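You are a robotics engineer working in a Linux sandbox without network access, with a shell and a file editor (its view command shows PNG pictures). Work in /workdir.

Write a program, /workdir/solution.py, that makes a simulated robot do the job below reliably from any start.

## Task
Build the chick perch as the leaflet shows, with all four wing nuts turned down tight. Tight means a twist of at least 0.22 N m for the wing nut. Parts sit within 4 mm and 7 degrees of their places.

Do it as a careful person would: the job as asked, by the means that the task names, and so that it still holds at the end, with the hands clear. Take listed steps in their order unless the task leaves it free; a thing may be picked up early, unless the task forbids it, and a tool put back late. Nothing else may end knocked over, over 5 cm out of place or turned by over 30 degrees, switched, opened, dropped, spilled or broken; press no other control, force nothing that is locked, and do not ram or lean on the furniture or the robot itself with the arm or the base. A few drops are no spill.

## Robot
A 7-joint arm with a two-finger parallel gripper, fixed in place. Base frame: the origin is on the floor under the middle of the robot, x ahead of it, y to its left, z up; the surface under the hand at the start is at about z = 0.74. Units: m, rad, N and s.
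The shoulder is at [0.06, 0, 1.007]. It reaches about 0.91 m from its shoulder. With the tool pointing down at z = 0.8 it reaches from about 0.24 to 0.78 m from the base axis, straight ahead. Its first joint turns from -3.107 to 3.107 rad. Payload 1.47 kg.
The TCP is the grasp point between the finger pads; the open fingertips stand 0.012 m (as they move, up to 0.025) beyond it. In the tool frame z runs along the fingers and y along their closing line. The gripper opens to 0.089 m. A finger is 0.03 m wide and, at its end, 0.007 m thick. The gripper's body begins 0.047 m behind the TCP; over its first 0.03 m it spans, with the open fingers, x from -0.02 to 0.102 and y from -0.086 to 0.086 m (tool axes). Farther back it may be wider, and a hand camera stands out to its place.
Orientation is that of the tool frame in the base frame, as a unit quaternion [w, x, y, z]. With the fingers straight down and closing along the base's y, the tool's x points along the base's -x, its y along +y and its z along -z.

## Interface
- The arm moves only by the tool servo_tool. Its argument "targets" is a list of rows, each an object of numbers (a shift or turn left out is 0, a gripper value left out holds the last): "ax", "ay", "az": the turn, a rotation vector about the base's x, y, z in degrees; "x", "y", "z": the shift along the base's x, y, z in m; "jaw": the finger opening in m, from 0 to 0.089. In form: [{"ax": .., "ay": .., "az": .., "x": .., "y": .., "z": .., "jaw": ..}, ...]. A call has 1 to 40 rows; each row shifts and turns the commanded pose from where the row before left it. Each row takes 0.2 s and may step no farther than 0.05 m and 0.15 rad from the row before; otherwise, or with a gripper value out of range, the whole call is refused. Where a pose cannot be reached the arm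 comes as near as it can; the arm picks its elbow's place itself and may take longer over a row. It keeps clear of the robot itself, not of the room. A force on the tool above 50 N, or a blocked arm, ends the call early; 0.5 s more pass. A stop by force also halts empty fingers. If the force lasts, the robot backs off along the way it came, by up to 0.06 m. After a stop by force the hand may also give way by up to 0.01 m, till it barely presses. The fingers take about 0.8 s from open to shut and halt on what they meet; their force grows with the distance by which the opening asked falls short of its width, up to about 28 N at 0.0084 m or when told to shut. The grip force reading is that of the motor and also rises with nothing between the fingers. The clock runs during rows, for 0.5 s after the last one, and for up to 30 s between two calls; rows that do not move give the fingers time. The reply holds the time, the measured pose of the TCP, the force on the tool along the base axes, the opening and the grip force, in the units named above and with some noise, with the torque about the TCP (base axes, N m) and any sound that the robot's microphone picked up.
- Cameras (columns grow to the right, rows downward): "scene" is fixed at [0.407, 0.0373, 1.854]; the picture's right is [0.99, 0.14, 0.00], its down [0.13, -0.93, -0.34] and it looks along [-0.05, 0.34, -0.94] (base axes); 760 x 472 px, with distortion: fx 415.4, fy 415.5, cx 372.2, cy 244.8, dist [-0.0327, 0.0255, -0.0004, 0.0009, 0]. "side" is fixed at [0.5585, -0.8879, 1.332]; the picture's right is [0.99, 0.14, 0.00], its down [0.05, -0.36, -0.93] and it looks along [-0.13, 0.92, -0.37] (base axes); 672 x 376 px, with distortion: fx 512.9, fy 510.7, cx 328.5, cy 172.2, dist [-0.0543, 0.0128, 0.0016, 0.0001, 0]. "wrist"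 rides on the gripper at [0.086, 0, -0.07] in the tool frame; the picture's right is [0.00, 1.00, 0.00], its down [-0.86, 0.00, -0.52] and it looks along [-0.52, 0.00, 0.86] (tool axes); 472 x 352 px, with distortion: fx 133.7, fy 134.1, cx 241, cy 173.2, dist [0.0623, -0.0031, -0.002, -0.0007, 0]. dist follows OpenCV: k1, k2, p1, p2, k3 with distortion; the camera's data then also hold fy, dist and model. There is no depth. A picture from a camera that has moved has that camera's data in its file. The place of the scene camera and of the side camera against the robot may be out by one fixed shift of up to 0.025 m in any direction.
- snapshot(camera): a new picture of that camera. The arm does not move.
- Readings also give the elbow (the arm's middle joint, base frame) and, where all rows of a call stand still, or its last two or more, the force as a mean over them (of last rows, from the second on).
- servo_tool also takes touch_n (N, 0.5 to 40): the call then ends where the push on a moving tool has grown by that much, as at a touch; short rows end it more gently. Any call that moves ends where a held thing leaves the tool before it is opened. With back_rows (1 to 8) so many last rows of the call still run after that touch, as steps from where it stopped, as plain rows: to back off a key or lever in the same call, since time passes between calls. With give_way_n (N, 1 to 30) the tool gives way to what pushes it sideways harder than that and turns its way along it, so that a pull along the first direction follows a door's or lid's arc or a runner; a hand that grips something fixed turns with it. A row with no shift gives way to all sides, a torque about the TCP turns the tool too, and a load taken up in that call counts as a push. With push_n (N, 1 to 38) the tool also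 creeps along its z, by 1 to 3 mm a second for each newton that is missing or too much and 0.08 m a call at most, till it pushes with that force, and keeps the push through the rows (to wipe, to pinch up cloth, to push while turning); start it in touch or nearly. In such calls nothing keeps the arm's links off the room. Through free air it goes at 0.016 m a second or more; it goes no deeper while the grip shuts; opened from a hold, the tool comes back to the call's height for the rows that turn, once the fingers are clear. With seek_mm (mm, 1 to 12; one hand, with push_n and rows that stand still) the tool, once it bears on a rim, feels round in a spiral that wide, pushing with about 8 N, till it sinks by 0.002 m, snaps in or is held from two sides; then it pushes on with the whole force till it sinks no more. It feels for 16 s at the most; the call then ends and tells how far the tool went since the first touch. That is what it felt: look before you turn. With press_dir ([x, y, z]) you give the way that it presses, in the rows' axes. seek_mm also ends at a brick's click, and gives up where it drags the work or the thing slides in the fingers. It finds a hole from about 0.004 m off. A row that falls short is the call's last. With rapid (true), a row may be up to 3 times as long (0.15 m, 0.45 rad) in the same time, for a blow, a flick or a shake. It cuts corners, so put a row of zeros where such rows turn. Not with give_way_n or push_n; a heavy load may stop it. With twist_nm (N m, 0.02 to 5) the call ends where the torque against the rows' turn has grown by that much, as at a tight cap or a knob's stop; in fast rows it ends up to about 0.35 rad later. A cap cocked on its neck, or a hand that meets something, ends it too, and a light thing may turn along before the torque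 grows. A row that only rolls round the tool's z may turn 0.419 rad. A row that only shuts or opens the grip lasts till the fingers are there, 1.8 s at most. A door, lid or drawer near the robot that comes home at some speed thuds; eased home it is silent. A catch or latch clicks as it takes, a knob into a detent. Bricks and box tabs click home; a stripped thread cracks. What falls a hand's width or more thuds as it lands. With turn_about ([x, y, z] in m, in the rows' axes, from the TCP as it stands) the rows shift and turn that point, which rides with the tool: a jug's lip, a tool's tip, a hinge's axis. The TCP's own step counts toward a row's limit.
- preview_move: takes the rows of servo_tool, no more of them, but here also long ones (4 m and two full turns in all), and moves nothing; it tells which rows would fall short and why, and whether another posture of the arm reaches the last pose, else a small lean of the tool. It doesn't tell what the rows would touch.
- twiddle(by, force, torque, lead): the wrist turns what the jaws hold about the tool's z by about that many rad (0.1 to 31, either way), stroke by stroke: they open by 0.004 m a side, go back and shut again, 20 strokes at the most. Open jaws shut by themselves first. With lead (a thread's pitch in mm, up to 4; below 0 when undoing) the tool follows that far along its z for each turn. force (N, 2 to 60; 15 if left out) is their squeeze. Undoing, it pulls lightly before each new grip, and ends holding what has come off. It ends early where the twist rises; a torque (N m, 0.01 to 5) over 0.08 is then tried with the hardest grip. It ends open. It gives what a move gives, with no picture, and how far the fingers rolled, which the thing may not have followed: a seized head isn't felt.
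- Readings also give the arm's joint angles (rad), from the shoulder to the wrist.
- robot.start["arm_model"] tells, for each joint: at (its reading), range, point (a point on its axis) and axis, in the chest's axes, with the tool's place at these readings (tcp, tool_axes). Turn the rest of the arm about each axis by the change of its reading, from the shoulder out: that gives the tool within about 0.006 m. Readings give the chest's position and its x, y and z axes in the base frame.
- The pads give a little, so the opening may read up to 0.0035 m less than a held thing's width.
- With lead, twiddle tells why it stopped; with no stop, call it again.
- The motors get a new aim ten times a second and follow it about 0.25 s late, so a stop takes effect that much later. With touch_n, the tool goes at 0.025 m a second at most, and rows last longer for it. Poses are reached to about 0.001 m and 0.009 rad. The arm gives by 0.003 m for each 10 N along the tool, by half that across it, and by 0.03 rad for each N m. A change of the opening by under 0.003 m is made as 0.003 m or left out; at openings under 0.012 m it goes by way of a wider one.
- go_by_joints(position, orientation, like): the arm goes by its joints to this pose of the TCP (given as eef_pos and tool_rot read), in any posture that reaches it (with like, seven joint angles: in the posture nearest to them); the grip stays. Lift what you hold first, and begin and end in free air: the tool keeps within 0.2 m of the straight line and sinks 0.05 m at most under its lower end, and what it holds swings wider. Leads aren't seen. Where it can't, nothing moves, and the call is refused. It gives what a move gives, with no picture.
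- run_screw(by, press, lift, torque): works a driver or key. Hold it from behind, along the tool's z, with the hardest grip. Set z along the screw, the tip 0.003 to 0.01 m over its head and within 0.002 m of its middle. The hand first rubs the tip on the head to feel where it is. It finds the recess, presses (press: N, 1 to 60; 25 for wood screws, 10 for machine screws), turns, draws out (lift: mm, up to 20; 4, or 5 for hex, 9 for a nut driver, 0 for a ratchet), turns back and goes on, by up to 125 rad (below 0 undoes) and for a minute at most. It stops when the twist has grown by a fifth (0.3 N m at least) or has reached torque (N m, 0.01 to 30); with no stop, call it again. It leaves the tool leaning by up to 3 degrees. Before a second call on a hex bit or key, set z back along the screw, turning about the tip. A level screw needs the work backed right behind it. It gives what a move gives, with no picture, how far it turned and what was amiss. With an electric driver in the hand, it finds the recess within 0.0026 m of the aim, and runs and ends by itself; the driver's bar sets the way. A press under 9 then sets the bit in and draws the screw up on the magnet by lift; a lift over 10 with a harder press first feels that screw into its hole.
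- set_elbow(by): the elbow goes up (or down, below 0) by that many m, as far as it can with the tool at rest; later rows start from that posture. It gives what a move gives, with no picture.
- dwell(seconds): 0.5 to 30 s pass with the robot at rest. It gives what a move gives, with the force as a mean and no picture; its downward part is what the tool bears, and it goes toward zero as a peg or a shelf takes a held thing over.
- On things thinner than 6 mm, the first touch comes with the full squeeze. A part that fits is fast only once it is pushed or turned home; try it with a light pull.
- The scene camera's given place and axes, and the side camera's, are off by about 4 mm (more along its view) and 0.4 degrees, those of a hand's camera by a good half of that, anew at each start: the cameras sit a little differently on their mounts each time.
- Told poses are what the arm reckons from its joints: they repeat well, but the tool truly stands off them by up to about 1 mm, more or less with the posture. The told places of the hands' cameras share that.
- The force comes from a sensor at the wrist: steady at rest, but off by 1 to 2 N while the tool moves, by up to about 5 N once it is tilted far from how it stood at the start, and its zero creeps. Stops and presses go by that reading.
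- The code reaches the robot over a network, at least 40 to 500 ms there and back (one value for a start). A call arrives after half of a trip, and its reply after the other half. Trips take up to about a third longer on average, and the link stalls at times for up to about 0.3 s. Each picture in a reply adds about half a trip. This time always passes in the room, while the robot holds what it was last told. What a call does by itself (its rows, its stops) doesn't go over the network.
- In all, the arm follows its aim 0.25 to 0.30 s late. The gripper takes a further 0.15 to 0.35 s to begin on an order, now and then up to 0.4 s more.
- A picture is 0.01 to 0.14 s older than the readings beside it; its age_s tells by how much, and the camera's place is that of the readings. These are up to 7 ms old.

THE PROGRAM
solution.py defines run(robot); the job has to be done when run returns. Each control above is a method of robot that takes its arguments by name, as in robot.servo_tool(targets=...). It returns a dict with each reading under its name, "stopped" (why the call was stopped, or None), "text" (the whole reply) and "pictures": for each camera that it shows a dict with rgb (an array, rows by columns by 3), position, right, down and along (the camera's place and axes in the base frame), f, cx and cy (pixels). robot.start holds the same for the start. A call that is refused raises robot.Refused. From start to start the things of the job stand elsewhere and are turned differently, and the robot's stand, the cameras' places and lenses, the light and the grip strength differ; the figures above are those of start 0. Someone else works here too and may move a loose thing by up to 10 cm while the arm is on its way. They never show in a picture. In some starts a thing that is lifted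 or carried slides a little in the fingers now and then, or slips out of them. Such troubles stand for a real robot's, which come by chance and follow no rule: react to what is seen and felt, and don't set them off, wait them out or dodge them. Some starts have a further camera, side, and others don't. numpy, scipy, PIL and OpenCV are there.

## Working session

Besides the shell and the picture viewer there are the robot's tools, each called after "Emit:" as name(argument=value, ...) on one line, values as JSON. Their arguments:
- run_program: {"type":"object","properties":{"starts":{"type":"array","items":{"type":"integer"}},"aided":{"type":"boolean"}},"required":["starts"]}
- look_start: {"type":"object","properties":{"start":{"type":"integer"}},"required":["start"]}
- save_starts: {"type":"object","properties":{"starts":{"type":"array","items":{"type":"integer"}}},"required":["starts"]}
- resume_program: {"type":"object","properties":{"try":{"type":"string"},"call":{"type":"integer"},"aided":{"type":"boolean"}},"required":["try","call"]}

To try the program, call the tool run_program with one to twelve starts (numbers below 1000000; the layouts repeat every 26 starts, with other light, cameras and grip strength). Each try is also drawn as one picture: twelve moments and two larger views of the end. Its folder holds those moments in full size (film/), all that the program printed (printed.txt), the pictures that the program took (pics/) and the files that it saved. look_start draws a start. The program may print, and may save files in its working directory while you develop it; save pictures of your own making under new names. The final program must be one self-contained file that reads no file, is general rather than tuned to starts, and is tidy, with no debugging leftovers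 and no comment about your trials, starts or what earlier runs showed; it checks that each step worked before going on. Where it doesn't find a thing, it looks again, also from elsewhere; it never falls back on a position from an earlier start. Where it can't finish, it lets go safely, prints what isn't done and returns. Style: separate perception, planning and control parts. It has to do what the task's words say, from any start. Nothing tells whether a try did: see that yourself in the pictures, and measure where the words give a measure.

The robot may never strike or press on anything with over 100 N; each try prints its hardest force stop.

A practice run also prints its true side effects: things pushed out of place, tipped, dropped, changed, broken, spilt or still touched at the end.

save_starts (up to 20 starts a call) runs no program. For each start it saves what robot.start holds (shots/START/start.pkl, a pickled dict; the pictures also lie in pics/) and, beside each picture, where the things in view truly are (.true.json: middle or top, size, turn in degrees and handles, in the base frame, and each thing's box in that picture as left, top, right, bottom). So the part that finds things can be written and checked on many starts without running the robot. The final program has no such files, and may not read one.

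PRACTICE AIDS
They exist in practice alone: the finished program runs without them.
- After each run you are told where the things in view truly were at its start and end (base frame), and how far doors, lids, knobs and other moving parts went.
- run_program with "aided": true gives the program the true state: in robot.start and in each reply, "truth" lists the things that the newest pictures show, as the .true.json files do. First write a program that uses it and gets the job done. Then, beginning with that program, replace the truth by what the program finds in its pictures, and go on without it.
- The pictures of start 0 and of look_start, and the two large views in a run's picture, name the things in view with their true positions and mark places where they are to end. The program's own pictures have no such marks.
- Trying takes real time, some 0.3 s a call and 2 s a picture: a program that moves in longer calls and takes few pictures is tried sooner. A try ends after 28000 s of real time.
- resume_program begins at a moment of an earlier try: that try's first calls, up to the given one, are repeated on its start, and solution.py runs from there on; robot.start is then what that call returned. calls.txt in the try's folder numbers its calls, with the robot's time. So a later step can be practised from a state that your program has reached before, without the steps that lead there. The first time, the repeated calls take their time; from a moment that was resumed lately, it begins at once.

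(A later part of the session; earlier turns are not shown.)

View /workdir/v/a.png

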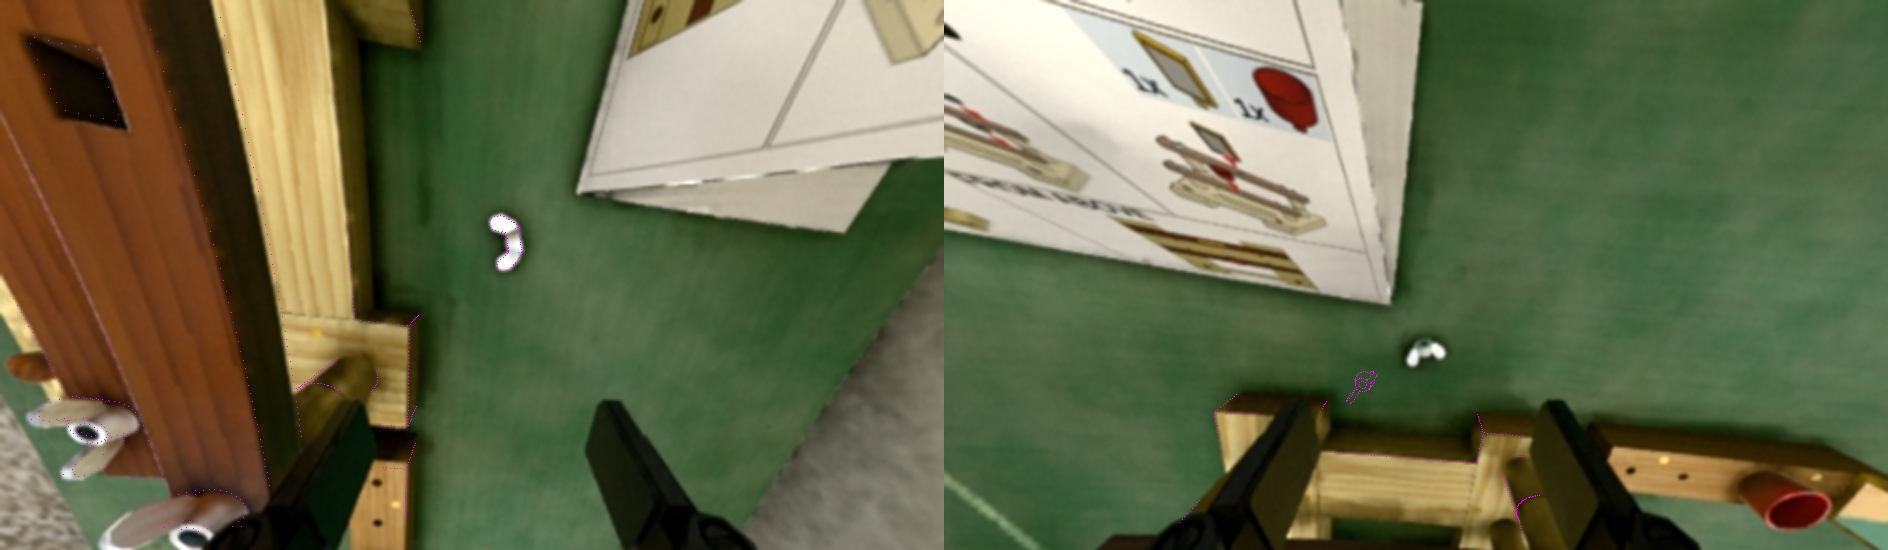

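```bash
cd /workdir/dev; wc -l src/*; cat src/a_geometry.py src/b_models.py
```

```text
   135 src/a_geometry.py
   314 src/b_models.py
   430 src/c_perception.py
   226 src/d_scene.py
   387 src/e_planning.py
   117 src/f_control.py
   314 src/g_job.py
   285 src/h_steps.py
  2208 total
"""Builds the chick perch with one arm and the camera on its hand.

The parts of this file: geometry, models (kit and hand), perception, planning, control, the job.
Poses are 4 x 4 matrices in the robot's base frame; units are m, rad and N.
"""
from collections import namedtuple
from contextlib import suppress
from functools import lru_cache, partial
from heapq import heappop, heappush
from itertools import product, tee

import cv2
import numpy as np
from scipy import ndimage
from scipy.spatial.transform import Rotation

# ======================================================================================
# Geometry
# ======================================================================================

TABLE = 0.74
SHOULDER = np.array([0.06, 0.0, 1.007])
UP = np.array([0.0, 0.0, 1.0])
DEG = np.pi / 180
inv = np.linalg.inv
norm = np.linalg.norm


def shift(x=0.0, y=0.0, z=0.0):
    pose = np.eye(4)
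    pose[:3, 3] = x, y, z
    return pose


def turn(x=0.0, y=0.0, z=0.0):
    """The pose turned by a rotation vector."""
    pose = np.eye(4)
    pose[:3, :3] = cv2.Rodrigues(np.array([x, y, z], float))[0]
    return pose


def nudge(step):
    """The pose given by three shifts and a rotation vector."""
    return shift(*step[:3]) @ turn(*step[3:])


def apply(pose, points):
    return np.asarray(points) @ pose[:3, :3].T + pose[:3, 3]


def place_of(pose):
    return pose[:3, 3]


def yaw_of(pose):
    return np.arctan2(pose[1, 0], pose[0, 0])


def lean_of(pose):
    """The angle between a pose's z axis and the vertical."""
    return np.arccos(np.clip(pose[2, 2], -1, 1))


def turn_between(start, end):
    return Rotation.from_matrix(end[:3, :3] @ start[:3, :3].T).as_rotvec()


def step_between(start, end):
    return np.r_[place_of(end) - place_of(start), turn_between(start, end)]


def stepped(pose, step):
    return shift(*step[:3]) @ turned_about(pose, place_of(pose), step[3:])


def pieces(step, length=0.045, swing=0.14):
    """A step cut into equal ones that are no longer and turn no farther than given."""
    count = int(max(1, np.ceil(norm(step[:3]) / length), np.ceil(norm(step[3:]) / swing)))
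    return [step / count] * count


def turned_about(pose, point, rotation):
    """The pose turned about a point by a rotation vector in the base's axes."""
    return shift(*point) @ turn(*rotation) @ shift(*-np.asarray(point)) @ pose


def standing(x, y, yaw=0.0, z=TABLE):
    return shift(x, y, z) @ turn(z=yaw)


def spun(pose, twists):
    """A pose turned about its own z axis by each of some numbers of degrees."""
    return [pose @ turn(z=twist * DEG) for twist in twists]


def azimuth(point):
    return np.arctan2(point[1] - SHOULDER[1], point[0] - SHOULDER[0])


def away_at(point):
    """The level direction away from the robot at a point."""
    return turn(z=azimuth(point))[:3, 0]


def hand_down(point, heading, tilt=0.0):
    """A tool pose with the fingers down and the camera towards heading; tilt raises the camera."""
    return standing(point[0], point[1], heading, point[2]) @ turn(y=-tilt) @ turn(x=np.pi)


def way_out(tool):
    """The steepest direction in which open fingers come off what is between them."""
    way = UP - tool[2, 1] * tool[:3, 1]
    return way / norm(way)


def to_polar(tool):
    """A tool pose as radius, azimuth, height, roll from the outward direction and two leans."""
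    point = place_of(tool)
    local = turn(z=-azimuth(point)) @ tool
    axis = np.cross(-UP, local[:3, 2])
    lean = axis * np.arccos(np.clip(-local[2, 2], -1, 1)) / max(norm(axis), 1e-9)
    roll = yaw_of(turn(*-lean) @ local)
    return np.array([norm((point - SHOULDER)[:2]), azimuth(point), point[2], roll, lean[0], lean[1]])


def from_polar(polar):
    radius, bearing, height, roll, lean_x, lean_y = polar
    return (standing(SHOULDER[0], SHOULDER[1], bearing, height) @ shift(radius)
            @ turn(lean_x, lean_y) @ turn(z=roll) @ turn(x=np.pi))


def line(start, end):
    """Evenly spaced poses on the straight way, without its start."""
    steps = pieces(step_between(start, end))
    return [stepped(start, step * (index + 1)) for index, step in enumerate(steps)]
# ======================================================================================
# Models: the kit and the hand
# ======================================================================================

Solid = namedtuple("Solid", "middle half round")
Patch = namedtuple("Patch", "height cue region")


def block(xs, ys, zs, round=False):
    low, high = np.min([xs, ys, zs], axis=1), np.max([xs, ys, zs], axis=1)
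    return Solid((low + high) / 2, (high - low) / 2, round)


def distance_to(solid, points, grounded=False):
    """Signed distance of points from a solid; a grounded one reaches down without end."""
    offset = points - solid.middle
    over = np.abs(offset) - solid.half
    if grounded:
        over[..., 2] = offset[..., 2] - solid.half[2]
    if solid.round:
        over = np.stack([np.hypot(offset[..., 0], offset[..., 1]) - solid.half[0], over[..., 2]], -1)
    return norm(np.maximum(over, 0), axis=-1) + np.minimum(over.max(-1), 0)


def skin(solid, spacing):
    """Points all over a solid's surface."""
    grid = np.stack(np.meshgrid(*[np.linspace(-1, 1, int(np.ceil(2 * half / spacing)) + 1)
                                  for half in solid.half]), -1).reshape(-1, 3)
    grid = grid[np.abs(grid).max(1) == 1]
    if solid.round:
        grid[:, :2] *= (np.abs(grid[:, :2]).max(1) / np.maximum(norm(grid[:, :2], axis=1), 1e-9))[:, None]
    return solid.middle + grid * solid.half


def circle(radius):
    """Outward and tangent unit vectors round a level circle."""
    angles = np.linspace(0, 2 * np.pi, int(max(12, radius / 0.0003)), endpoint=False)
    outward = np.stack([np.cos(angles), np.sin(angles), 0 * angles], 1)
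    return outward, np.cross(UP, outward)


def plate_edges(half, corners):
    """Rows of point, tangent and outward vector along both rims of an upright plate."""
    for face in (-half, half):
        rim = np.insert(np.array(corners), 1, face, axis=1)
        for start, end in zip(rim, rim[1:]):
            count = int(max(1, norm(end - start) / 0.002))
            points = start + (np.arange(count)[:, None] + 0.5) / count * (end - start)
            outward = (points - rim.mean(0)) / 0.02 + [0, 0.3 * np.sign(face), 0]
            yield np.hstack([points, 0 * points + (end - start) / norm(end - start), outward])


class Shape:
    """A kind of thing, with its foot at z = 0.

    blocks are boxes, lathes are (x, y, [(radius, z), ...]) from the bottom up, holes are (x, y, z, radius),
    and a socket is the half width of a square hole in the middle of the top.
    plates, as (half thickness, [(x, z), ...]), give the true edges where the blocks only come near them.
    patches tell how it looks from above, and period is the turn after which it looks the same (0: round).
    leans are the turns about its x axis, in degrees, at which it lies still.
    """

    def __init__(self, name, blocks=(), lathes=(), plates=(), holes=(), socket=0.0,
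                 patches=(), period=0.0, sharp=True, leans=(0,)):
        self.name, self.lathes, self.patches, self.period, self.sharp = name, lathes, patches, period, sharp
        self.leans = np.array(leans) * DEG
        self.solids = list(blocks)
        for x, y, profile in lathes:
            for (r0, z0), (r1, z1) in zip(profile, profile[1:]):
                if z1 > z0:
                    radius = (r0 + r1) / 2
                    self.solids.append(block((x - radius, x + radius), (y - radius, y + radius), (z0, z1), True))
        self.skins = [skin(solid, 0.008) for solid in self.solids]
        self.skin = np.vstack(self.skins)
        self.core = np.vstack([skin(solid._replace(half=0.7 * solid.half), 0.008) for solid in self.solids])
        self.tops = np.vstack([points[points[:, 2] == points[:, 2].max()]
                               for points in (skin(solid, 0.016) for solid in self.solids)])
        self.height = self.skin[:, 2].max()
        self.radius = norm(self.skin[:, :2], axis=1).max()
        self.middle = self.height / 2 * UP
        self.creases = ([edge for plate in plates for edge in plate_edges(*plate)]
                        or [edge for solid in blocks for edge in self.block_edges(solid)])
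        for x, y, z, radius in holes:
            outward, tangent = circle(radius)
            self.creases.append(np.hstack([[x, y, z] + radius * outward, tangent, 0 * outward + (UP if z else -UP)]))
        if socket:
            for quarter, along in product(range(4), np.linspace(-0.8, 0.8, 5)):
                side = turn(z=quarter * np.pi / 2)[:3, :3]
                self.creases.append(np.r_[side @ [socket, along * socket, self.height], side[:, 1], UP][None])

    def holds(self, points):
        return np.min([distance_to(solid, points) for solid in self.solids], axis=0) < 0

    def block_edges(self, solid):
        for axis in range(3):
            along, side, other = np.roll(np.eye(3), -axis, axis=0)
            count = int(max(2, solid.half[axis] / 0.0015))
            steps = ((np.arange(count) + 0.5) / count * 2 - 1)[:, None]
            for first in (side, -side):
                for second in (other, -other):
                    points = solid.middle + (first + second + steps * along) * solid.half
                    seam = self.holds(points + 2e-4 * (first - second)) | self.holds(points + 2e-4 * (second - first))
                    yield np.hstack([points, 0 * points + along, 0 * points + 0.3 * (first + second)])[~seam]

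    def outline(self, eye):
        """Rows of point, tangent and outward vector for the edges that may show from eye."""
        edges = list(self.creases)
        for x, y, profile in self.lathes:
            seen = eye - [x, y, 0]
            closed = np.array([(0, profile[0][1]), *profile, (0, profile[-1][1])], float)
            normals = np.diff(closed, axis=0)[:, ::-1] * [1, -1]
            normals /= norm(normals, axis=1, keepdims=True)
            for (radius, z), below, above in zip(profile, normals, normals[1:]):
                outward, tangent = circle(radius)
                points = radius * outward + z * UP
                facing = [((seen - points) * (n[0] * outward + n[1] * UP)).sum(1) > 0 for n in (below, above)]
                shows = (facing[0] != facing[1]) | (facing[0] & (below @ above < 0.5) & self.sharp)
                edges.append(np.hstack([points + [x, y, 0], tangent, outward])[shows])
            for (r0, z0), (r1, z1) in zip(profile, profile[1:]):
                cosine = (r0 + (r1 - r0) * (seen[2] - z0) / (z1 - z0)) / norm(seen[:2]) if z1 > z0 else 1
                if abs(cosine) < 1:
                    count = int(max(1, (z1 - z0) / 0.002))
                    steps = (np.arange(count)[:, None] + 0.5) / count
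                    for angle in np.arctan2(seen[1], seen[0]) + np.arccos(cosine) * np.array([-1, 1]):
                        outward = np.array([np.cos(angle), np.sin(angle), 0])
                        way = (r1 - r0) * outward + (z1 - z0) * UP
                        points = [x, y, z0] + r0 * outward + steps * way
                        edges.append(np.hstack([points, 0 * points + way / norm(way), 0 * points + outward]))
        return np.vstack(edges)


def band(inner, outer):
    return lambda x, y: (np.hypot(x, y) >= inner) & (np.hypot(x, y) < outer)


def strips(x_near, x_far, y_near, y_far):
    """A rectangle with its mirror images about both axes."""
    return lambda x, y: (abs(x) >= x_near) & (abs(x) < x_far) & (abs(y) >= y_near) & (abs(y) < y_far)


def area(x_low, x_high, y_far):
    return lambda x, y: (x > x_low) & (x < x_high) & (abs(y) < y_far)


HOLE_Y = 0.125                          # bolts, peg holes and rail holes lie this far from the middle
NOTCH_X, FRONT_X, REAR_X = -0.085, 0.0, 0.085
NOTCH_Z, RUNNER_Z = 0.030, 0.038
RAIL_Z, SPACER_Z = 0.019, 0.045
RAIL_HOLE = 0.0051                      # the radius at its rim
BOLT_TOP = {FRONT_X: 0.1078, REAR_X: 0.1528}
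STUB = 0.0165                           # of the cup and the mirror
PEG_HEAD = 0.037                        # the head begins this far above the peg's tip


def rail(name, cue, socket=0.0):
    return Shape(name, [block((-0.165, 0.165), (-0.017, 0.017), (0, RAIL_Z))], period=np.pi, leans=(0, 90),
                 holes=[(x, 0, z, RAIL_HOLE) for x in (-HOLE_Y, HOLE_Y) for z in (0, RAIL_Z)], socket=socket,
                 patches=[Patch(RAIL_Z, cue, strips(0, 0.11, 0, 0.013)),
                          Patch(RAIL_Z, cue, strips(0.135, 0.16, 0, 0.013)),
                          Patch(RAIL_Z, "no " + cue, strips(0, 0.16, 0.021, 0.027)),
                          Patch(RAIL_Z, "no " + cue, strips(0.17, 0.18, 0, 0.013))])


BASE = Shape(
    "base", period=2 * np.pi,
    blocks=[block(xs, (side * 0.0805, side * 0.1695), (0, top)) for side in (-1, 1)
            for xs, top in (((-0.125, -0.103), RUNNER_Z), ((-0.103, -0.067), NOTCH_Z), ((-0.067, 0.125), RUNNER_Z))]
    + [block((-0.002, 0.087), (-0.0805, 0.0805), (0, RUNNER_Z))],
    lathes=[(x, y, [(0.003, RUNNER_Z), (0.003, top)]) for x, top in BOLT_TOP.items() for y in (-HOLE_Y, HOLE_Y)],
    holes=[(NOTCH_X, y, NOTCH_Z, 0.004) for y in (-HOLE_Y, HOLE_Y)],
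    patches=[Patch(RUNNER_Z, "pale", strips(0, 0.12, 0.085, 0.165)),
             Patch(RUNNER_Z, "pale", area(0.003, 0.082, 0.08)),
             Patch(RUNNER_Z, "no pale", area(-0.125, -0.008, 0.075)),
             Patch(RUNNER_Z, "no pale", area(0.093, 0.125, 0.075)),
             Patch(RUNNER_Z, "no pale", strips(0.13, 0.15, 0.085, 0.165))])
PALE_RAIL = rail("pale rail", "pale")
STAINED_RAIL = rail("stained rail", "stain", 0.0055)
RAILS = (PALE_RAIL, STAINED_RAIL)
SPACER = Shape(
    "spacer", leans=(0, 90),
    lathes=[(0, 0, [(0.0175, 0), (0.0175, SPACER_Z)])], holes=[(0, 0, z, 0.0046) for z in (0, SPACER_Z)],
    patches=[Patch(SPACER_Z, "pale", band(0.007, 0.0155)), Patch(SPACER_Z, "no pale", band(0, 0.0035)),
             Patch(SPACER_Z, "no pale", band(0.021, 0.026))])
PEG = Shape(
    "peg", sharp=False, leans=(0, 82),
    lathes=[(0, 0, [(0.0026, 0), (0.0038, 0.0012), (0.0038, PEG_HEAD),
                    (0.0075, PEG_HEAD), (0.0095, 0.043), (0.0095, 0.049), (0.0075, 0.055)])],
    patches=[Patch(0.051, "stain", band(0, 0.007)), Patch(0.051, "no stain", band(0.012, 0.017))])
WING = np.array([(0.01, 0.0008), (0.0185, 0.0105), (0.0194, 0.0175), (0.0164, 0.0206), (0.012, 0.02), (0.0066, 0.0098)])
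NUT = Shape(
    "wing nut", period=np.pi, leans=(0, 101, 115, 180),
    lathes=[(0, 0, [(0.009, 0), (0.007, 0.01)])], holes=[(0, 0, 0.01, 0.0036)],
    blocks=[block(side * np.array(xs), (-0.002, 0.002), zs) for side in (-1, 1)
            for xs, zs in (((0.008, 0.0135), (0.005, 0.013)), ((0.012, 0.0192), (0.0115, 0.0204)))],
    plates=[(0.002, WING * [side, 1]) for side in (-1, 1)],
    patches=[Patch(0.0097, "shine", band(0.0042, 0.0066)), Patch(0.0097, "no shine", band(0, 0.0025)),
             Patch(0.0097, "cloth", strips(0, 0.006, 0.0095, 0.014)),
             Patch(0.0185, "shine", strips(0.01, 0.018, 0, 0.0018)),
             Patch(0.0185, "no shine", strips(0.01, 0.02, 0.0035, 0.007))])
CUP = Shape(
    "cup", sharp=False, leans=(0, 48, 85, 180), blocks=[block((-0.005, 0.005), (-0.005, 0.005), (0, STUB))],
    lathes=[(0, 0, [(0.019, STUB), (0.0203, 0.025), (0.0217, 0.034), (0.023, 0.043), (0.021, 0.043), (0.02, 0.036)])],
    patches=[Patch(0.04, "red", band(0, 0.02)), Patch(0.04, "no red", band(0.026, 0.032))])
MIRROR = Shape(
    "mirror", period=np.pi, leans=(0, 90),
    blocks=[block((-0.028, 0.028), (-0.006, 0.006), (STUB, 0.087)), block((-0.005, 0.005), (-0.005, 0.005), (0, STUB))],
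    patches=[Patch(0.087, "yellow", strips(0, 0.025, 0, 0.004)), Patch(0.087, "no yellow", strips(0, 0.025, 0.009, 0.015)),
             Patch(0.087, "no yellow", strips(0.031, 0.037, 0, 0.005))])
HOLDER = Shape("holder", [block((-0.026, 0.026), (-0.1, 0.138), (0, 0.04))])     # about the cup's socket
LEAFLET = Shape(                                                                 # about the middle of its foot
    "leaflet", period=2 * np.pi,
    blocks=[block((0.025 * step - 0.01, 0.2), (-0.225, 0.225), (0, 0.045 * (step + 1))) for step in range(6)],
    patches=[Patch(0.0, "cloth", area(-0.025, -0.005, 0.2)), Patch(0.02, "no cloth", area(0.004, 0.024, 0.21)),
             Patch(0.12, "paper", area(0.045, 0.09, 0.21)),
             Patch(0.06, "no paper", lambda x, y: (abs(x - 0.033) < 0.015) & (abs(abs(y) - 0.24) < 0.015))])
ROBOT_FOOT = Shape("robot", lathes=[(0, 0, [(0.085, 0), (0.085, 0.33)])])
SOCKET_Z = 0.023                        # the cup's and the mirror's foot in the holder

WIDE_OPEN = 0.089
CAMERA = shift(0.086, 0, -0.07)         # the camera's place in the tool frame


def fingertip(gap):
    """How far the fingertips stand beyond the TCP; the fingers swing on a parallel linkage."""
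    return np.sqrt(0.055 ** 2 - (gap / 2 - 0.009035) ** 2) - 0.02984


def finger_solids(gap):
    tip, face = fingertip(gap), gap / 2
    solids = []
    for side in (-1, 1):
        for half_x, inner, outer, near, far in ((0.016, 0, 0.0068, 0, 0.043), (0.009, 0, 0.0135, 0.009, 0.043),
                                                (0.009, -0.003, 0.026, 0.043, 0.056),
                                                (0.009, 0.005, 0.0415, 0.056, 0.08),
                                                (0.013, 0.005, 0.055 - 0.145 * gap, 0.061, 0.09)):
            solids.append(block((-half_x, half_x), (side * (face + inner), side * (face + outer)),
                                (tip - near, tip - far)))
    return solids


BODY = [block((-0.03, 0.03), (-0.054, 0.054), (-0.047, -0.07)),
        block((-0.038, 0.038), (-0.054, 0.054), (-0.07, -0.15)),
        block((-0.06, -0.036), (-0.016, 0.016), (-0.083, -0.122)),
        block((0.072, 0.107), (-0.013, 0.013), (-0.064, -0.1)),
        block((0.035, 0.075), (-0.013, 0.013), (-0.085, -0.125)),
        block((-0.05, 0.05), (-0.05, 0.05), (-0.15, -0.3), True)]
BODY_SKIN = np.vstack([skin(solid, 0.03 if solid.round else 0.012) for solid in BODY])


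@lru_cache(maxsize=None)
def hand_skin(gap):
    return np.vstack([BODY_SKIN] + [skin(solid, 0.006) for solid in finger_solids(gap)])


class Thing:
    """One thing in the room. It is loose until it has been built in."""

    def __init__(self, shape, pose, loose=False):
        self.shape, self.pose, self.loose = shape, pose, loose
        self.lost = False               # its pose is only a guess
        self.astray = False             # it has been lost at some time, or has not gone to its seat
        self.tries = 0                  # how often it has been chosen
        self.shunned = []               # tool poses at which taking it has failed

    @property
    def place(self):
        return place_of(self.pose)

    @property
    def middle(self):
        return apply(self.pose, self.shape.middle)

    @property
    def top(self):
        return apply(self.pose, self.shape.skin)[:, 2].max()

    def lose(self):
        self.lost = self.astray = True


def distances(points, things, far=0.03, grounded=True):
    """For each point, up to far, the distance to the nearest thing; if grounded, what stands counts down to the table."""
    least = np.full(len(points), far)
    for thing in things:
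        local = apply(inv(thing.pose), points)
        upright = grounded and thing.pose[2, 2] > 0.98
        near = (local[:, 2] < thing.shape.height + far) & (np.hypot(*local.T[:2]) < thing.shape.radius + far)
        if near.any():
            gaps = [distance_to(solid, local[near], upright) for solid in thing.shape.solids]
            least[near] = np.min([least[near], *gaps], axis=0)
    return least


class Relief:
    """A map of the heights of things over a floor, each grown by a margin."""

    CELL, REACH = 0.003, 1.3

    def __init__(self, things, floor=TABLE, margin=0.0):
        self.heights = np.full([int(2 * self.REACH / self.CELL)] * 2, floor, np.float32)
        solids = [apply(thing.pose, points) for thing in things for points in thing.shape.skins]
        for points in sorted(solids, key=lambda points: points[:, 2].max()):
            outline, top = cv2.convexHull(self.cells(points)), max(floor, points[:, 2].max() + margin)
            cv2.fillConvexPoly(self.heights, outline, top)
            if margin:
                cv2.polylines(self.heights, [outline], True, top, 2 * round(margin / self.CELL))

    def cells(self, points):
        return np.round((points[..., :2] + self.REACH) / self.CELL).astype(np.int32).clip(0, len(self.heights) - 1)

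    def lack(self, points):
        """How far each point would have to rise to be clear."""
        cells = self.cells(points)
        return self.heights[cells[..., 1], cells[..., 0]] - points[..., 2]
```

```bash
cd /workdir/dev; cat src/e_planning.py
```

```text
# ======================================================================================
# Planning
# ======================================================================================

# A way to hold a kind of part. The hand comes from the part's top, or from so far round to its side; it twists about
# that direction and tilts about its own closing line (degrees). It aims at a height and a station along the part,
# which lie at a depth and an offset in the pads. Skews are further twists and leans that the closing pads straighten
# out. Earlier entries are better.
Hold = namedtuple("Hold", "height twists tilts depths offsets stations skews sides",
                  defaults=[(0.0,), (0.0,), ((0, 0),), (0,)])
Grasp = namedtuple("Grasp", "tool opening grip width cost")

ALL_ROUND, ALONG, ACROSS = tuple(range(0, 360, 15)), (0, 180), (90, 270)
TILTS = (0, 15, -15, 30, -30, 42, 52)
STEEP_TILTS = (-45, -38, -52, -60, 45, -75, 75, -90, 90, -105, 105)
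OVERTURNED_TILTS = (135, -135, 150, -150, 165, -165, 180, 120, -120)
SKEWS = tuple((twist, lean) for lean in (0, 12, -12, 24, -24) for twist in (0, 20, -20))
RAIL_HOLD = Hold(0.011, ALONG, (0, 12, -12, 24), (0.008, 0.005, 0.002), stations=(0.03, 0.0, -0.03))
RAIL_STATIONS = (0.0, -0.05, 0.05, -0.09, 0.09, -0.12, 0.12)
HOLDS = {                               # good for building a part in
    PALE_RAIL: [RAIL_HOLD],
    STAINED_RAIL: [RAIL_HOLD],
    SPACER: [Hold(0.033, ALL_ROUND, TILTS, (0.012, 0.005), (0.0, -0.006))],
    PEG: [Hold(0.046, ALL_ROUND, TILTS, (0.01, 0.005), (0.0, -0.006, 0.006))],
    NUT: [Hold(0.008, ALONG, (0,), (0.005,))],
    CUP: [Hold(0.037, ALL_ROUND, TILTS, (0.01, 0.006))],
    MIRROR: [Hold(0.074, ALONG, TILTS, (0.012,))],
}
ROUGH_HOLDS = {                         # good enough for moving a part to a better place, or standing it up
    **dict.fromkeys(RAILS, [
        RAIL_HOLD._replace(stations=RAIL_STATIONS),
        Hold(RAIL_Z / 2, ALONG, (0, 15, -15), (-0.005, -0.009), stations=RAIL_STATIONS, sides=(90, -90))]),
    SPACER: [*HOLDS[SPACER],
             Hold(0.034, ACROSS, STEEP_TILTS, (0.012, 0.008, 0.005), (0.0, -0.006)),
             Hold(SPACER_Z / 2, ALONG, (*TILTS, -42), (0.008, 0.004), (0.0, -0.008, 0.008), skews=SKEWS[:3],
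                  sides=(90, -90))],
    PEG: [*HOLDS[PEG],
          Hold(0.046, ACROSS, STEEP_TILTS, (0.006, 0.0045, 0.003), (0.0, -0.006, -0.011, 0.008)),
          Hold(0.012, ACROSS, (90, -90, 70, -70), (0.003,), (0.0, -0.006, 0.006))],
    NUT: [Hold(0.008, ALONG, TILTS, (0.005, 0.002), (0.0, -0.008, 0.008), skews=SKEWS[:3]),
          Hold(0.017, ALONG, TILTS, (0.005,), (0.0, -0.009, 0.009), (-0.012, 0.012), SKEWS),
          Hold(0.016, ACROSS, TILTS, (0.006, 0.003), (0.0, -0.008, 0.008), skews=SKEWS[:3]),
          Hold(0.014, ACROSS, STEEP_TILTS + OVERTURNED_TILTS, (0.004, 0.003), (0.0, -0.0125, 0.0125)),
          Hold(0.005, ALONG, (180, 160, -160), (0.005,), (0.0, -0.008, 0.008), skews=SKEWS[:3]),
          Hold(0.005, ALONG, (0, 20, -20), (0.003, 0.0), (0.0, -0.008, 0.008), sides=(100, -100))],
    CUP: [*HOLDS[CUP],
          Hold(0.033, ACROSS, STEEP_TILTS + OVERTURNED_TILTS, (0.01, 0.006), (0.0, -0.006, 0.006)),
          Hold(0.022, ALL_ROUND, (135, -135, 128, -128, 180, 160, -160), (0.008, 0.004), (0.0, -0.006, 0.006))],
    MIRROR: [*HOLDS[MIRROR],
             Hold(0.06, ACROSS, STEEP_TILTS, (0.004, 0.0015), (0.0, -0.014, 0.014)),
             Hold(0.03, ACROSS, STEEP_TILTS, (0.004, 0.0015), (0.0, -0.014, 0.014)),
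             Hold(0.05, ALONG, (90, -90, 70, -70), (0.0, -0.01))],
}
RIGHTING = 46                           # degrees of lean from which a part that is let go comes to stand by itself
RELEASES = {                            # the leans at which a part may be let go on the table
    **dict.fromkeys(RAILS, (0, 20, 45, 90)),
    SPACER: (0, 20, 90), PEG: (0, 82), NUT: (0, 15, 30, 38, 101, 155), CUP: (0, 48, 85, 100, 180), MIRROR: (0, 90),
}
SPARES = (0.008, 0.005, 0.003)          # room between each open finger and the part
GRID = 0.00104                          # the arm comes to rest in steps of about this length
ROLL_LIMIT = 160 * DEG
STRETCH = 0.644                         # the farthest that the wrist is taken from the shoulder
EASY_REACH = 0.68                       # the fingers can point straight down so far from the shoulder
ROOMY = 0.006                           # more clearance than this is no better for a grasp
TIGHT = 0.0012
TRAVEL_ROOM = 0.015
STRIDE = np.array([0.03, 0.05, 0.03, 0.11, 0.09, 0.09])        # the most that a polar pose changes in one row
RING = ((-0.145, 0), (-0.145, -0.2), (FRONT_X, -0.225), (REAR_X, -0.225), (0.17, -0.2),     # points round the base
        (0.17, 0), (0.17, 0.2), (REAR_X, 0.225), (FRONT_X, 0.225), (-0.145, 0.2))
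CARRY_HEIGHT = 0.062                    # clear of any part that stands on the table, wherever that may be


def stretch(tool):
    """The way from the shoulder to the wrist for a tool pose."""
    axis = tool[:3, 2]
    flange = place_of(tool) - 0.247 * axis - SHOULDER
    across = flange - (flange @ axis) * axis
    return flange - 0.076 * across / norm(across)


def in_reach(tool):
    wrist = stretch(tool)
    return norm(wrist) <= STRETCH and norm(wrist[:2]) >= 0.13 and abs(to_polar(tool)[3]) <= ROLL_LIMIT


def within_reach(polar):
    """The tool pose for a polar pose, drawn in or pushed out as far as the arm needs."""
    polar = np.array(polar)
    for _ in range(150):
        wrist = stretch(from_polar(polar))
        if norm(wrist) > STRETCH + 0.002:
            polar[0] -= 0.003
        elif norm(wrist[:2]) < 0.129 or polar[0] < 0.19:
            polar[0] += 0.003
        else:
            break
    return from_polar(polar)


def tops_of(things):
    return np.vstack([apply(thing.pose, thing.shape.tops) for thing in things])


def room(tool, points, things, grounded=True):
    """How far the hand, given as points that ride on the tool, stays from the things; 0 if it meets the table."""
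    points = apply(tool, points)
    least = distances(points, things, grounded=grounded).min() if points[:, 2].min() > TABLE + TIGHT else 0.0
    if least > 0:                       # a bolt or a corner could stand in between the points
        tops = apply(inv(tool), tops_of(things))
        tops = tops[norm(tops[:, :2], axis=1) < 0.14]
        least = min(distance_to(solid, tops).min(initial=least) for solid in BODY)
    return least


def clear_above(tool, points, things):
    """The tool pose, raised as far as it takes for the points on it to be clear."""
    for rise in np.arange(0, 0.2, 0.01):
        raised = within_reach(to_polar(shift(z=rise) @ tool))
        if room(raised, points, things) > 0.01:
            break
    return raised


def crowding(clearance):
    return 3 * (max(0.0, ROOMY - clearance) / ROOMY) ** 2


def width_between(pads, thing, breadth):
    """How wide a thing is in a strip of some breadth; pads is the pose of the middle between the fingertips."""
    points = apply(inv(pads) @ thing.pose, thing.shape.skin)
    return 2 * np.abs(points[(abs(points[:, 0]) < breadth / 2) & (points[:, 2] < 0.001), 1]).max(initial=0.0)


def postures(thing, holds):
    """Cost and pose of the pads for each way of holding that the arm reaches, and their pose once they have closed."""
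    for rank, hold in enumerate(holds):
        for side, twist, tilt, (skew, lean), *choices in product(
                hold.sides, hold.twists, hold.tilts, hold.skews,
                *map(enumerate, (hold.depths, hold.offsets, hold.stations))):
            ranks, (depth, offset, station) = zip(*choices)
            aim = thing.pose @ shift(z=hold.height) @ turn(x=side * DEG) @ turn(z=twist * DEG) @ shift(station)
            within = shift(-offset, 0, depth)
            pads = aim @ hand_down((0, 0, 0), skew * DEG, tilt * DEG) @ turn(x=lean * DEG) @ within
            if abs(pads[2, 1]) < 0.6 and pads[2, 2] < -0.55 and in_reach(pads @ shift(z=-0.024)):
                angles = min(abs(tilt), 45) + abs(skew) + 2 * abs(lean) + np.arccos(-pads[2, 2]) / DEG
                cost = angles / 40 + 2 * abs(pads[2, 1]) + 0.4 * (rank + sum(ranks)) + 0.1 * abs(to_polar(pads)[3])
                yield cost, pads, aim @ hand_down((0, 0, 0), 0, tilt * DEG) @ within


def grasps(thing, holds, things):
    """The clear ways to take a thing that have not failed yet, the best first."""
    ready = []
    for index, (cost, pads, square) in enumerate(sorted(postures(thing, holds), key=lambda posture: posture[0])):
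        while ready and ready[0][0] <= cost:
            yield heappop(ready)[2]
        width = round(width_between(square, thing, 0.03), 4)
        back = shift(z=-fingertip(width))
        tool = pads @ back
        if any(norm(tool - failed) < 0.3 for failed in thing.shunned):
            continue
        if (shut := room(tool, hand_skin(round(width, 3)), things)) < TIGHT:
            continue
        stages = (0.0, 0.03) if abs(tool[2, 1]) < 0.12 else (0.0, 0.015, 0.03)
        for spare in SPARES:
            opening = round(width_between(pads, thing, 0.04) + 2 * spare, 3)
            if opening > WIDE_OPEN:
                continue
            clearance = min(room(shift(*out * way_out(tool)) @ tool, hand_skin(opening), things) for out in stages)
            if clearance > TIGHT:
                total = cost + crowding(min(spare, clearance, 2 * shut))
                heappush(ready, (total, (index, spare), Grasp(tool, opening, inv(square @ back) @ thing.pose, width, total)))
    while ready:
        yield heappop(ready)[2]


def seating(grip, width, seats, things, rise=0.03):
    """Of the poses that a held thing may take from some height above, the one that suits the hand best, or None."""
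    options = []
    for seat in seats:
        tool = seat @ inv(grip)
        if tool[2, 2] < -0.55 and in_reach(tool) and in_reach(shift(z=rise) @ tool):
            clearance = room(tool, hand_skin(min(round(width + 2 * SPARES[1], 3), WIDE_OPEN)), things)
            if clearance > TIGHT:
                options.append((crowding(clearance / 2) + 0.1 * abs(to_polar(tool)[3]), len(options), seat))
    return min(options)[2] if options else None


def transfer(options, seats, things, rise=0.03):
    """The first of the grasps from which their thing can also be put onto one of the seats, or None."""
    tried = set()
    for grasp in options:
        kind = tuple(np.round(grasp.grip[:3, 2:] if len(seats) > 4 else grasp.grip[:3], 3).ravel())
        if kind not in tried and seating(grasp.grip, grasp.width, seats, things, rise) is not None:
            return grasp
        tried.add(kind)
    return None


def direct_grasp(thing, seats, things, rise):
    """The best grasp for building a thing in as it stands, or None."""
    if thing.lost or lean_of(thing.pose) > (4 if thing.shape is not PEG else 35) * DEG:
        return None
    return transfer(grasps(thing, HOLDS[thing.shape], things), seats, things, rise)


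def resting_poses(shape, spot):
    """For each lean at which a thing may be let go, the most upright first, its poses on a spot of the table.

    One that stays lying gets its top towards the robot, from where it is the easiest to stand up.
    """
    for lean in RELEASES[shape]:
        poses = []
        for twist, side in product(ALONG if shape in RAILS else ALL_ROUND, {lean, -lean}):
            pose = spot @ turn(z=twist * DEG) @ turn(x=side * DEG) @ shift(*-shape.middle)
            if shape in RAILS or lean < RIGHTING or pose[:3, 2] @ away_at(place_of(spot)) < 0.05:
                poses.append(shift(z=TABLE - apply(pose, shape.skin)[:, 2].min()) @ pose)
        yield poses


def rough_grasp(thing, spot, things):
    """The grasp with which a thing can be left the most upright on a spot, or None."""
    choices = list(resting_poses(thing.shape, spot))
    for seats, options in zip(choices, tee(grasps(thing, ROUGH_HOLDS[thing.shape], things), len(choices))):
        if (grasp := transfer(options, seats, things)) is not None:
            return grasp
    return None


def drag(scene, thing, stages=(1.0, 0.0, 0.5, 0.25, 0.75)):
    """For drawing a thing into the open or into reach: the tool pose with shut fingers on its top and its way, or None."""
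    things, fingers = scene.known(thing), hand_skin(0.0)
    points, core = apply(thing.pose, thing.shape.skin), apply(thing.pose, thing.shape.core)
    top = np.r_[points[points[:, 2] > thing.top - 0.002, :2].mean(0), thing.top]

    def openness(way):
        beyond = max(0.0, norm((top + way - SHOULDER)[:2]) - EASY_REACH)
        return distances(np.array([top + way + 0.01 * UP]), things, 0.06)[0] - beyond

    def passable(way):
        swept = np.vstack([core + stage * way + 0.002 * UP for stage in stages])
        return scene.within_table(top + way) > 0.05 and distances(swept, things, grounded=False).min() > 0

    def clear(poses, grounded=False):
        return all(in_reach(pose) and room(pose, fingers, things, grounded) > 2 * TIGHT for pose in poses)

    def accessible(tool):
        *inner, outer = way_in(tool)[::-1]
        return clear([tool, *inner]) and clear([outer], grounded=True)

    tools = []
    for tilt, lean, heading in product((0, 12, -12, 25, -25, 40, -40, 52, -52), (0, 20, -20, 40, -40), ALL_ROUND):
        for offset in (0.016 * np.sign(tilt),) if tilt else (0.0, 0.012, -0.012):
            tool = (hand_down(top, heading * DEG) @ turn(x=lean * DEG) @ turn(y=tilt * DEG)
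                    @ shift(offset, -0.0068 * np.sign(lean), -fingertip(0.0)))
            if tool[2, 2] < -0.55 and accessible(tool):
                tools.append(tool)
    tools.sort(key=lambda tool: tool[2, 2])
    ways = [length * turn(z=bearing * DEG)[:3, 0] for length, bearing in product((0.06, 0.035), ALL_ROUND)]
    ways = sorted((way for way in ways if openness(way) > openness(0 * UP) + 0.004 and passable(way)), key=openness)
    for way, tool in product(ways[::-1], tools):
        if clear(shift(*stage * way) @ tool for stage in stages) and accessible(shift(*way) @ tool):
            return tool, way
    return None


def way_in(tool):
    """Poses that lead along the fingers to just over a tool pose."""
    return [shift(z=0.008) @ tool @ shift(z=-back) for back in (0.06, 0.04, 0.02, 0.0)]


def along(corners, count):
    """Evenly timed radii and azimuths on a way by corners."""
    marks = np.cumsum(np.r_[0, abs(np.diff(corners, axis=0) / STRIDE[:2]).max(1)])
    return np.stack([np.interp(np.linspace(0, marks[-1], count), marks, column) for column in corners.T], 1)


def route(scene, start, end):
    """The corners by which to carry a small part: round the perch rather than over it, where a fall does most harm."""
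    rails = [thing for thing in scene.built if thing.shape is STAINED_RAIL]
    first, *ring, last = (to_polar(pose)[:2] for pose in (start, *(scene.base.pose @ shift(*at) @ turn(x=np.pi) for at in RING), end))

    def harm(corners):
        radii, bearings = along(np.array([first, *corners, last]), 80).T
        points = np.c_[SHOULDER[:2] + radii[:, None] * np.c_[np.cos(bearings), np.sin(bearings)], 0 * radii + TABLE]
        weights = (1 + 15 * ramp(distances(points, rails, 0.07), 0.07, 0.03) + 2 * ramp(distances(points, scene.things), 0.03, 0.01)
                   + 40 * ramp(scene.within_table(points), 0.075, 0.02) + 40 * (abs(radii - 0.46) > 0.26))
        return weights[1:] @ norm(np.diff(points, axis=0), axis=1)

    return min(([ring[(entry + sense * step) % len(ring)] for step in range(count)]
                for count, entry, sense in product(range(6 if rails else 1), range(len(ring)), (1, -1))), key=harm)


def travel(start, end, points, things, low, by=()):
    """A clear way for points on the tool: up, round the robot or by some corners, and down, as lists of poses.

    A low way is for a load: it keeps just over the loose parts, and rises only where something stands higher.
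    """
    def count(first, last):
        return int(np.ceil(abs(last - first) / STRIDE[:len(first)] - 0.05).max())

    def leg(first, last):
        return [within_reach(polar) for polar in np.linspace(first, last, count(first, last) + 1)[1:]]

    first, last, fine = to_polar(start), to_polar(end), 4
    relief = Relief(things, TABLE + CARRY_HEIGHT, TRAVEL_ROOM)
    corners = np.array([first[:2], *by, last[:2]])
    polars = np.linspace(first, last, fine * max(1, count(first, last), sum(map(count, corners, corners[1:]))) + 1)
    polars[:, :2] = along(corners, len(polars))
    apart = abs(np.subtract.outer(*[np.arange(len(polars))] * 2)) / fine
    needs = np.full(len(polars), TABLE if low else max(first[2], last[2]))
    needs[[0, -1]] = np.maximum(needs[0], (first[2], last[2]))
    for _ in range(6):
        polars[:, 2] = np.minimum((needs - 0.025 * np.maximum(apart - 1, 0)).max(1), 1.17)
        lacks = np.array([relief.lack(apply(within_reach(polar), points)).max() for polar in polars])
        if lacks.max() < 0.001:
            break
        needs = np.where(lacks > 0, np.maximum(needs, polars[:, 2] + lacks), needs)
    legs = [leg(first, polars[0]), [within_reach(polar) for polar in polars[fine::fine]], leg(polars[-1], last)]
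    legs = [poses for poses in legs if poses]
    legs[-1][-1] = end
    return legs


def viewpoint(eye, points, things):
    """A clear tool pose that brings the camera as near as may be to eye, or None."""
    options = []
    tilts = (28, 10) if eye[2] > TABLE + 0.22 else (10, 28)
    for tilt, roll in product(tilts, (0, -45, 45, -90, 90)):
        wish = hand_down(eye, azimuth(eye) + roll * DEG, tilt * DEG) @ inv(CAMERA)
        for rise in np.arange(0, 0.2, 0.02):
            tool = within_reach(to_polar(shift(z=rise) @ wish))
            if room(tool, points, things) > TRAVEL_ROOM:
                miss = norm(place_of(tool @ CAMERA) - eye)
                options.append((miss + 0.0002 * abs(roll) + 0.0005 * abs(tilt - tilts[0]), len(options), tool))
                break
        if options and min(options)[0] < 0.006:
            break
    return min(options)[2] if options else None


def survey_eyes(scene, height=0.26, spacing=0.17):
    """Places for the camera that cover the table as far as the arm reaches, to and fro."""
    eyes = []
    for lap, radius in enumerate((0.31, 0.47, 0.63, 0.78)):
        for bearing in np.arange(-1.4, 2.8, spacing / radius)[::(-1) ** lap]:
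            eye = np.array([*SHOULDER[:2] + radius * np.array([np.cos(bearing), np.sin(bearing)]), TABLE + height])
            if scene.within_table(eye) > -0.01 and distances(eye[None] - 0.2 * UP, scene.things, 0.1)[0] > -0.02:
                eyes.append(eye)
    return eyes


def hunting_grounds(scene, start, spacing=0.26):
    """Points to search round for a lost thing: where it was, and then all over the table, the nearest first."""
    frame, half = scene.table
    steps = [((np.arange(count) + 0.5) / count * 2 - 1) * size for size in half for count in [round(2 * size / spacing)]]
    points = [apply(frame, [x, y, 0]) for x, y in product(*steps)]
    return [start, *sorted((point for point in points if norm((point - SHOULDER)[:2]) < 0.9),
                           key=lambda point: norm(point - start))]


def free_spot(scene, thing):
    """An upright pose for a thing where the hand reaches it well, and has room to lean to any side."""
    spots = [standing(*SHOULDER[:2], bearing) @ standing(radius, 0, twist, 0) for radius, bearing, twist in product(
        np.arange(0.32, 0.63, 0.02), np.arange(-1.4, 2.8, 0.04), (0, 0.8, -0.8) if thing.shape in RAILS else (0,))]
    spine = np.linspace(-1, 1, 7)[:, None] * [thing.shape.radius, 0, 0]
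    tops = tops_of(scene.known(thing))

    def worth(spot):
        points = apply(spot, spine)
        free = (norm(points[:, None, :2] - tops[:, :2], axis=2) - 0.8 * (tops[:, 2] - TABLE)).min()
        return (min(free, 0.07) - 0.02 * norm((place_of(spot) - thing.middle)[:2])
                - 0.1 * abs(norm((place_of(spot) - SHOULDER)[:2]) - 0.48))

    return max((spot for spot in spots if scene.within_table(apply(spot, spine)).min() > 0.06), key=worth)


def spiral(reach):
    """Steps on the arm's grid round a middle, the nearest first."""
    steps = [np.array(step, float) for step in product(range(-reach, reach + 1), repeat=2)]
    return sorted((step for step in steps if 0 < norm(step) < reach + 0.5), key=lambda step: (norm(step), np.arctan2(*step)))


def probes(aim, twists):
    """Poses at and round an aim at which to feel for the way in."""
    return (shift(*step * GRID) @ pose for step in [np.zeros(2), *spiral(3)] for pose in spun(aim, twists))
```

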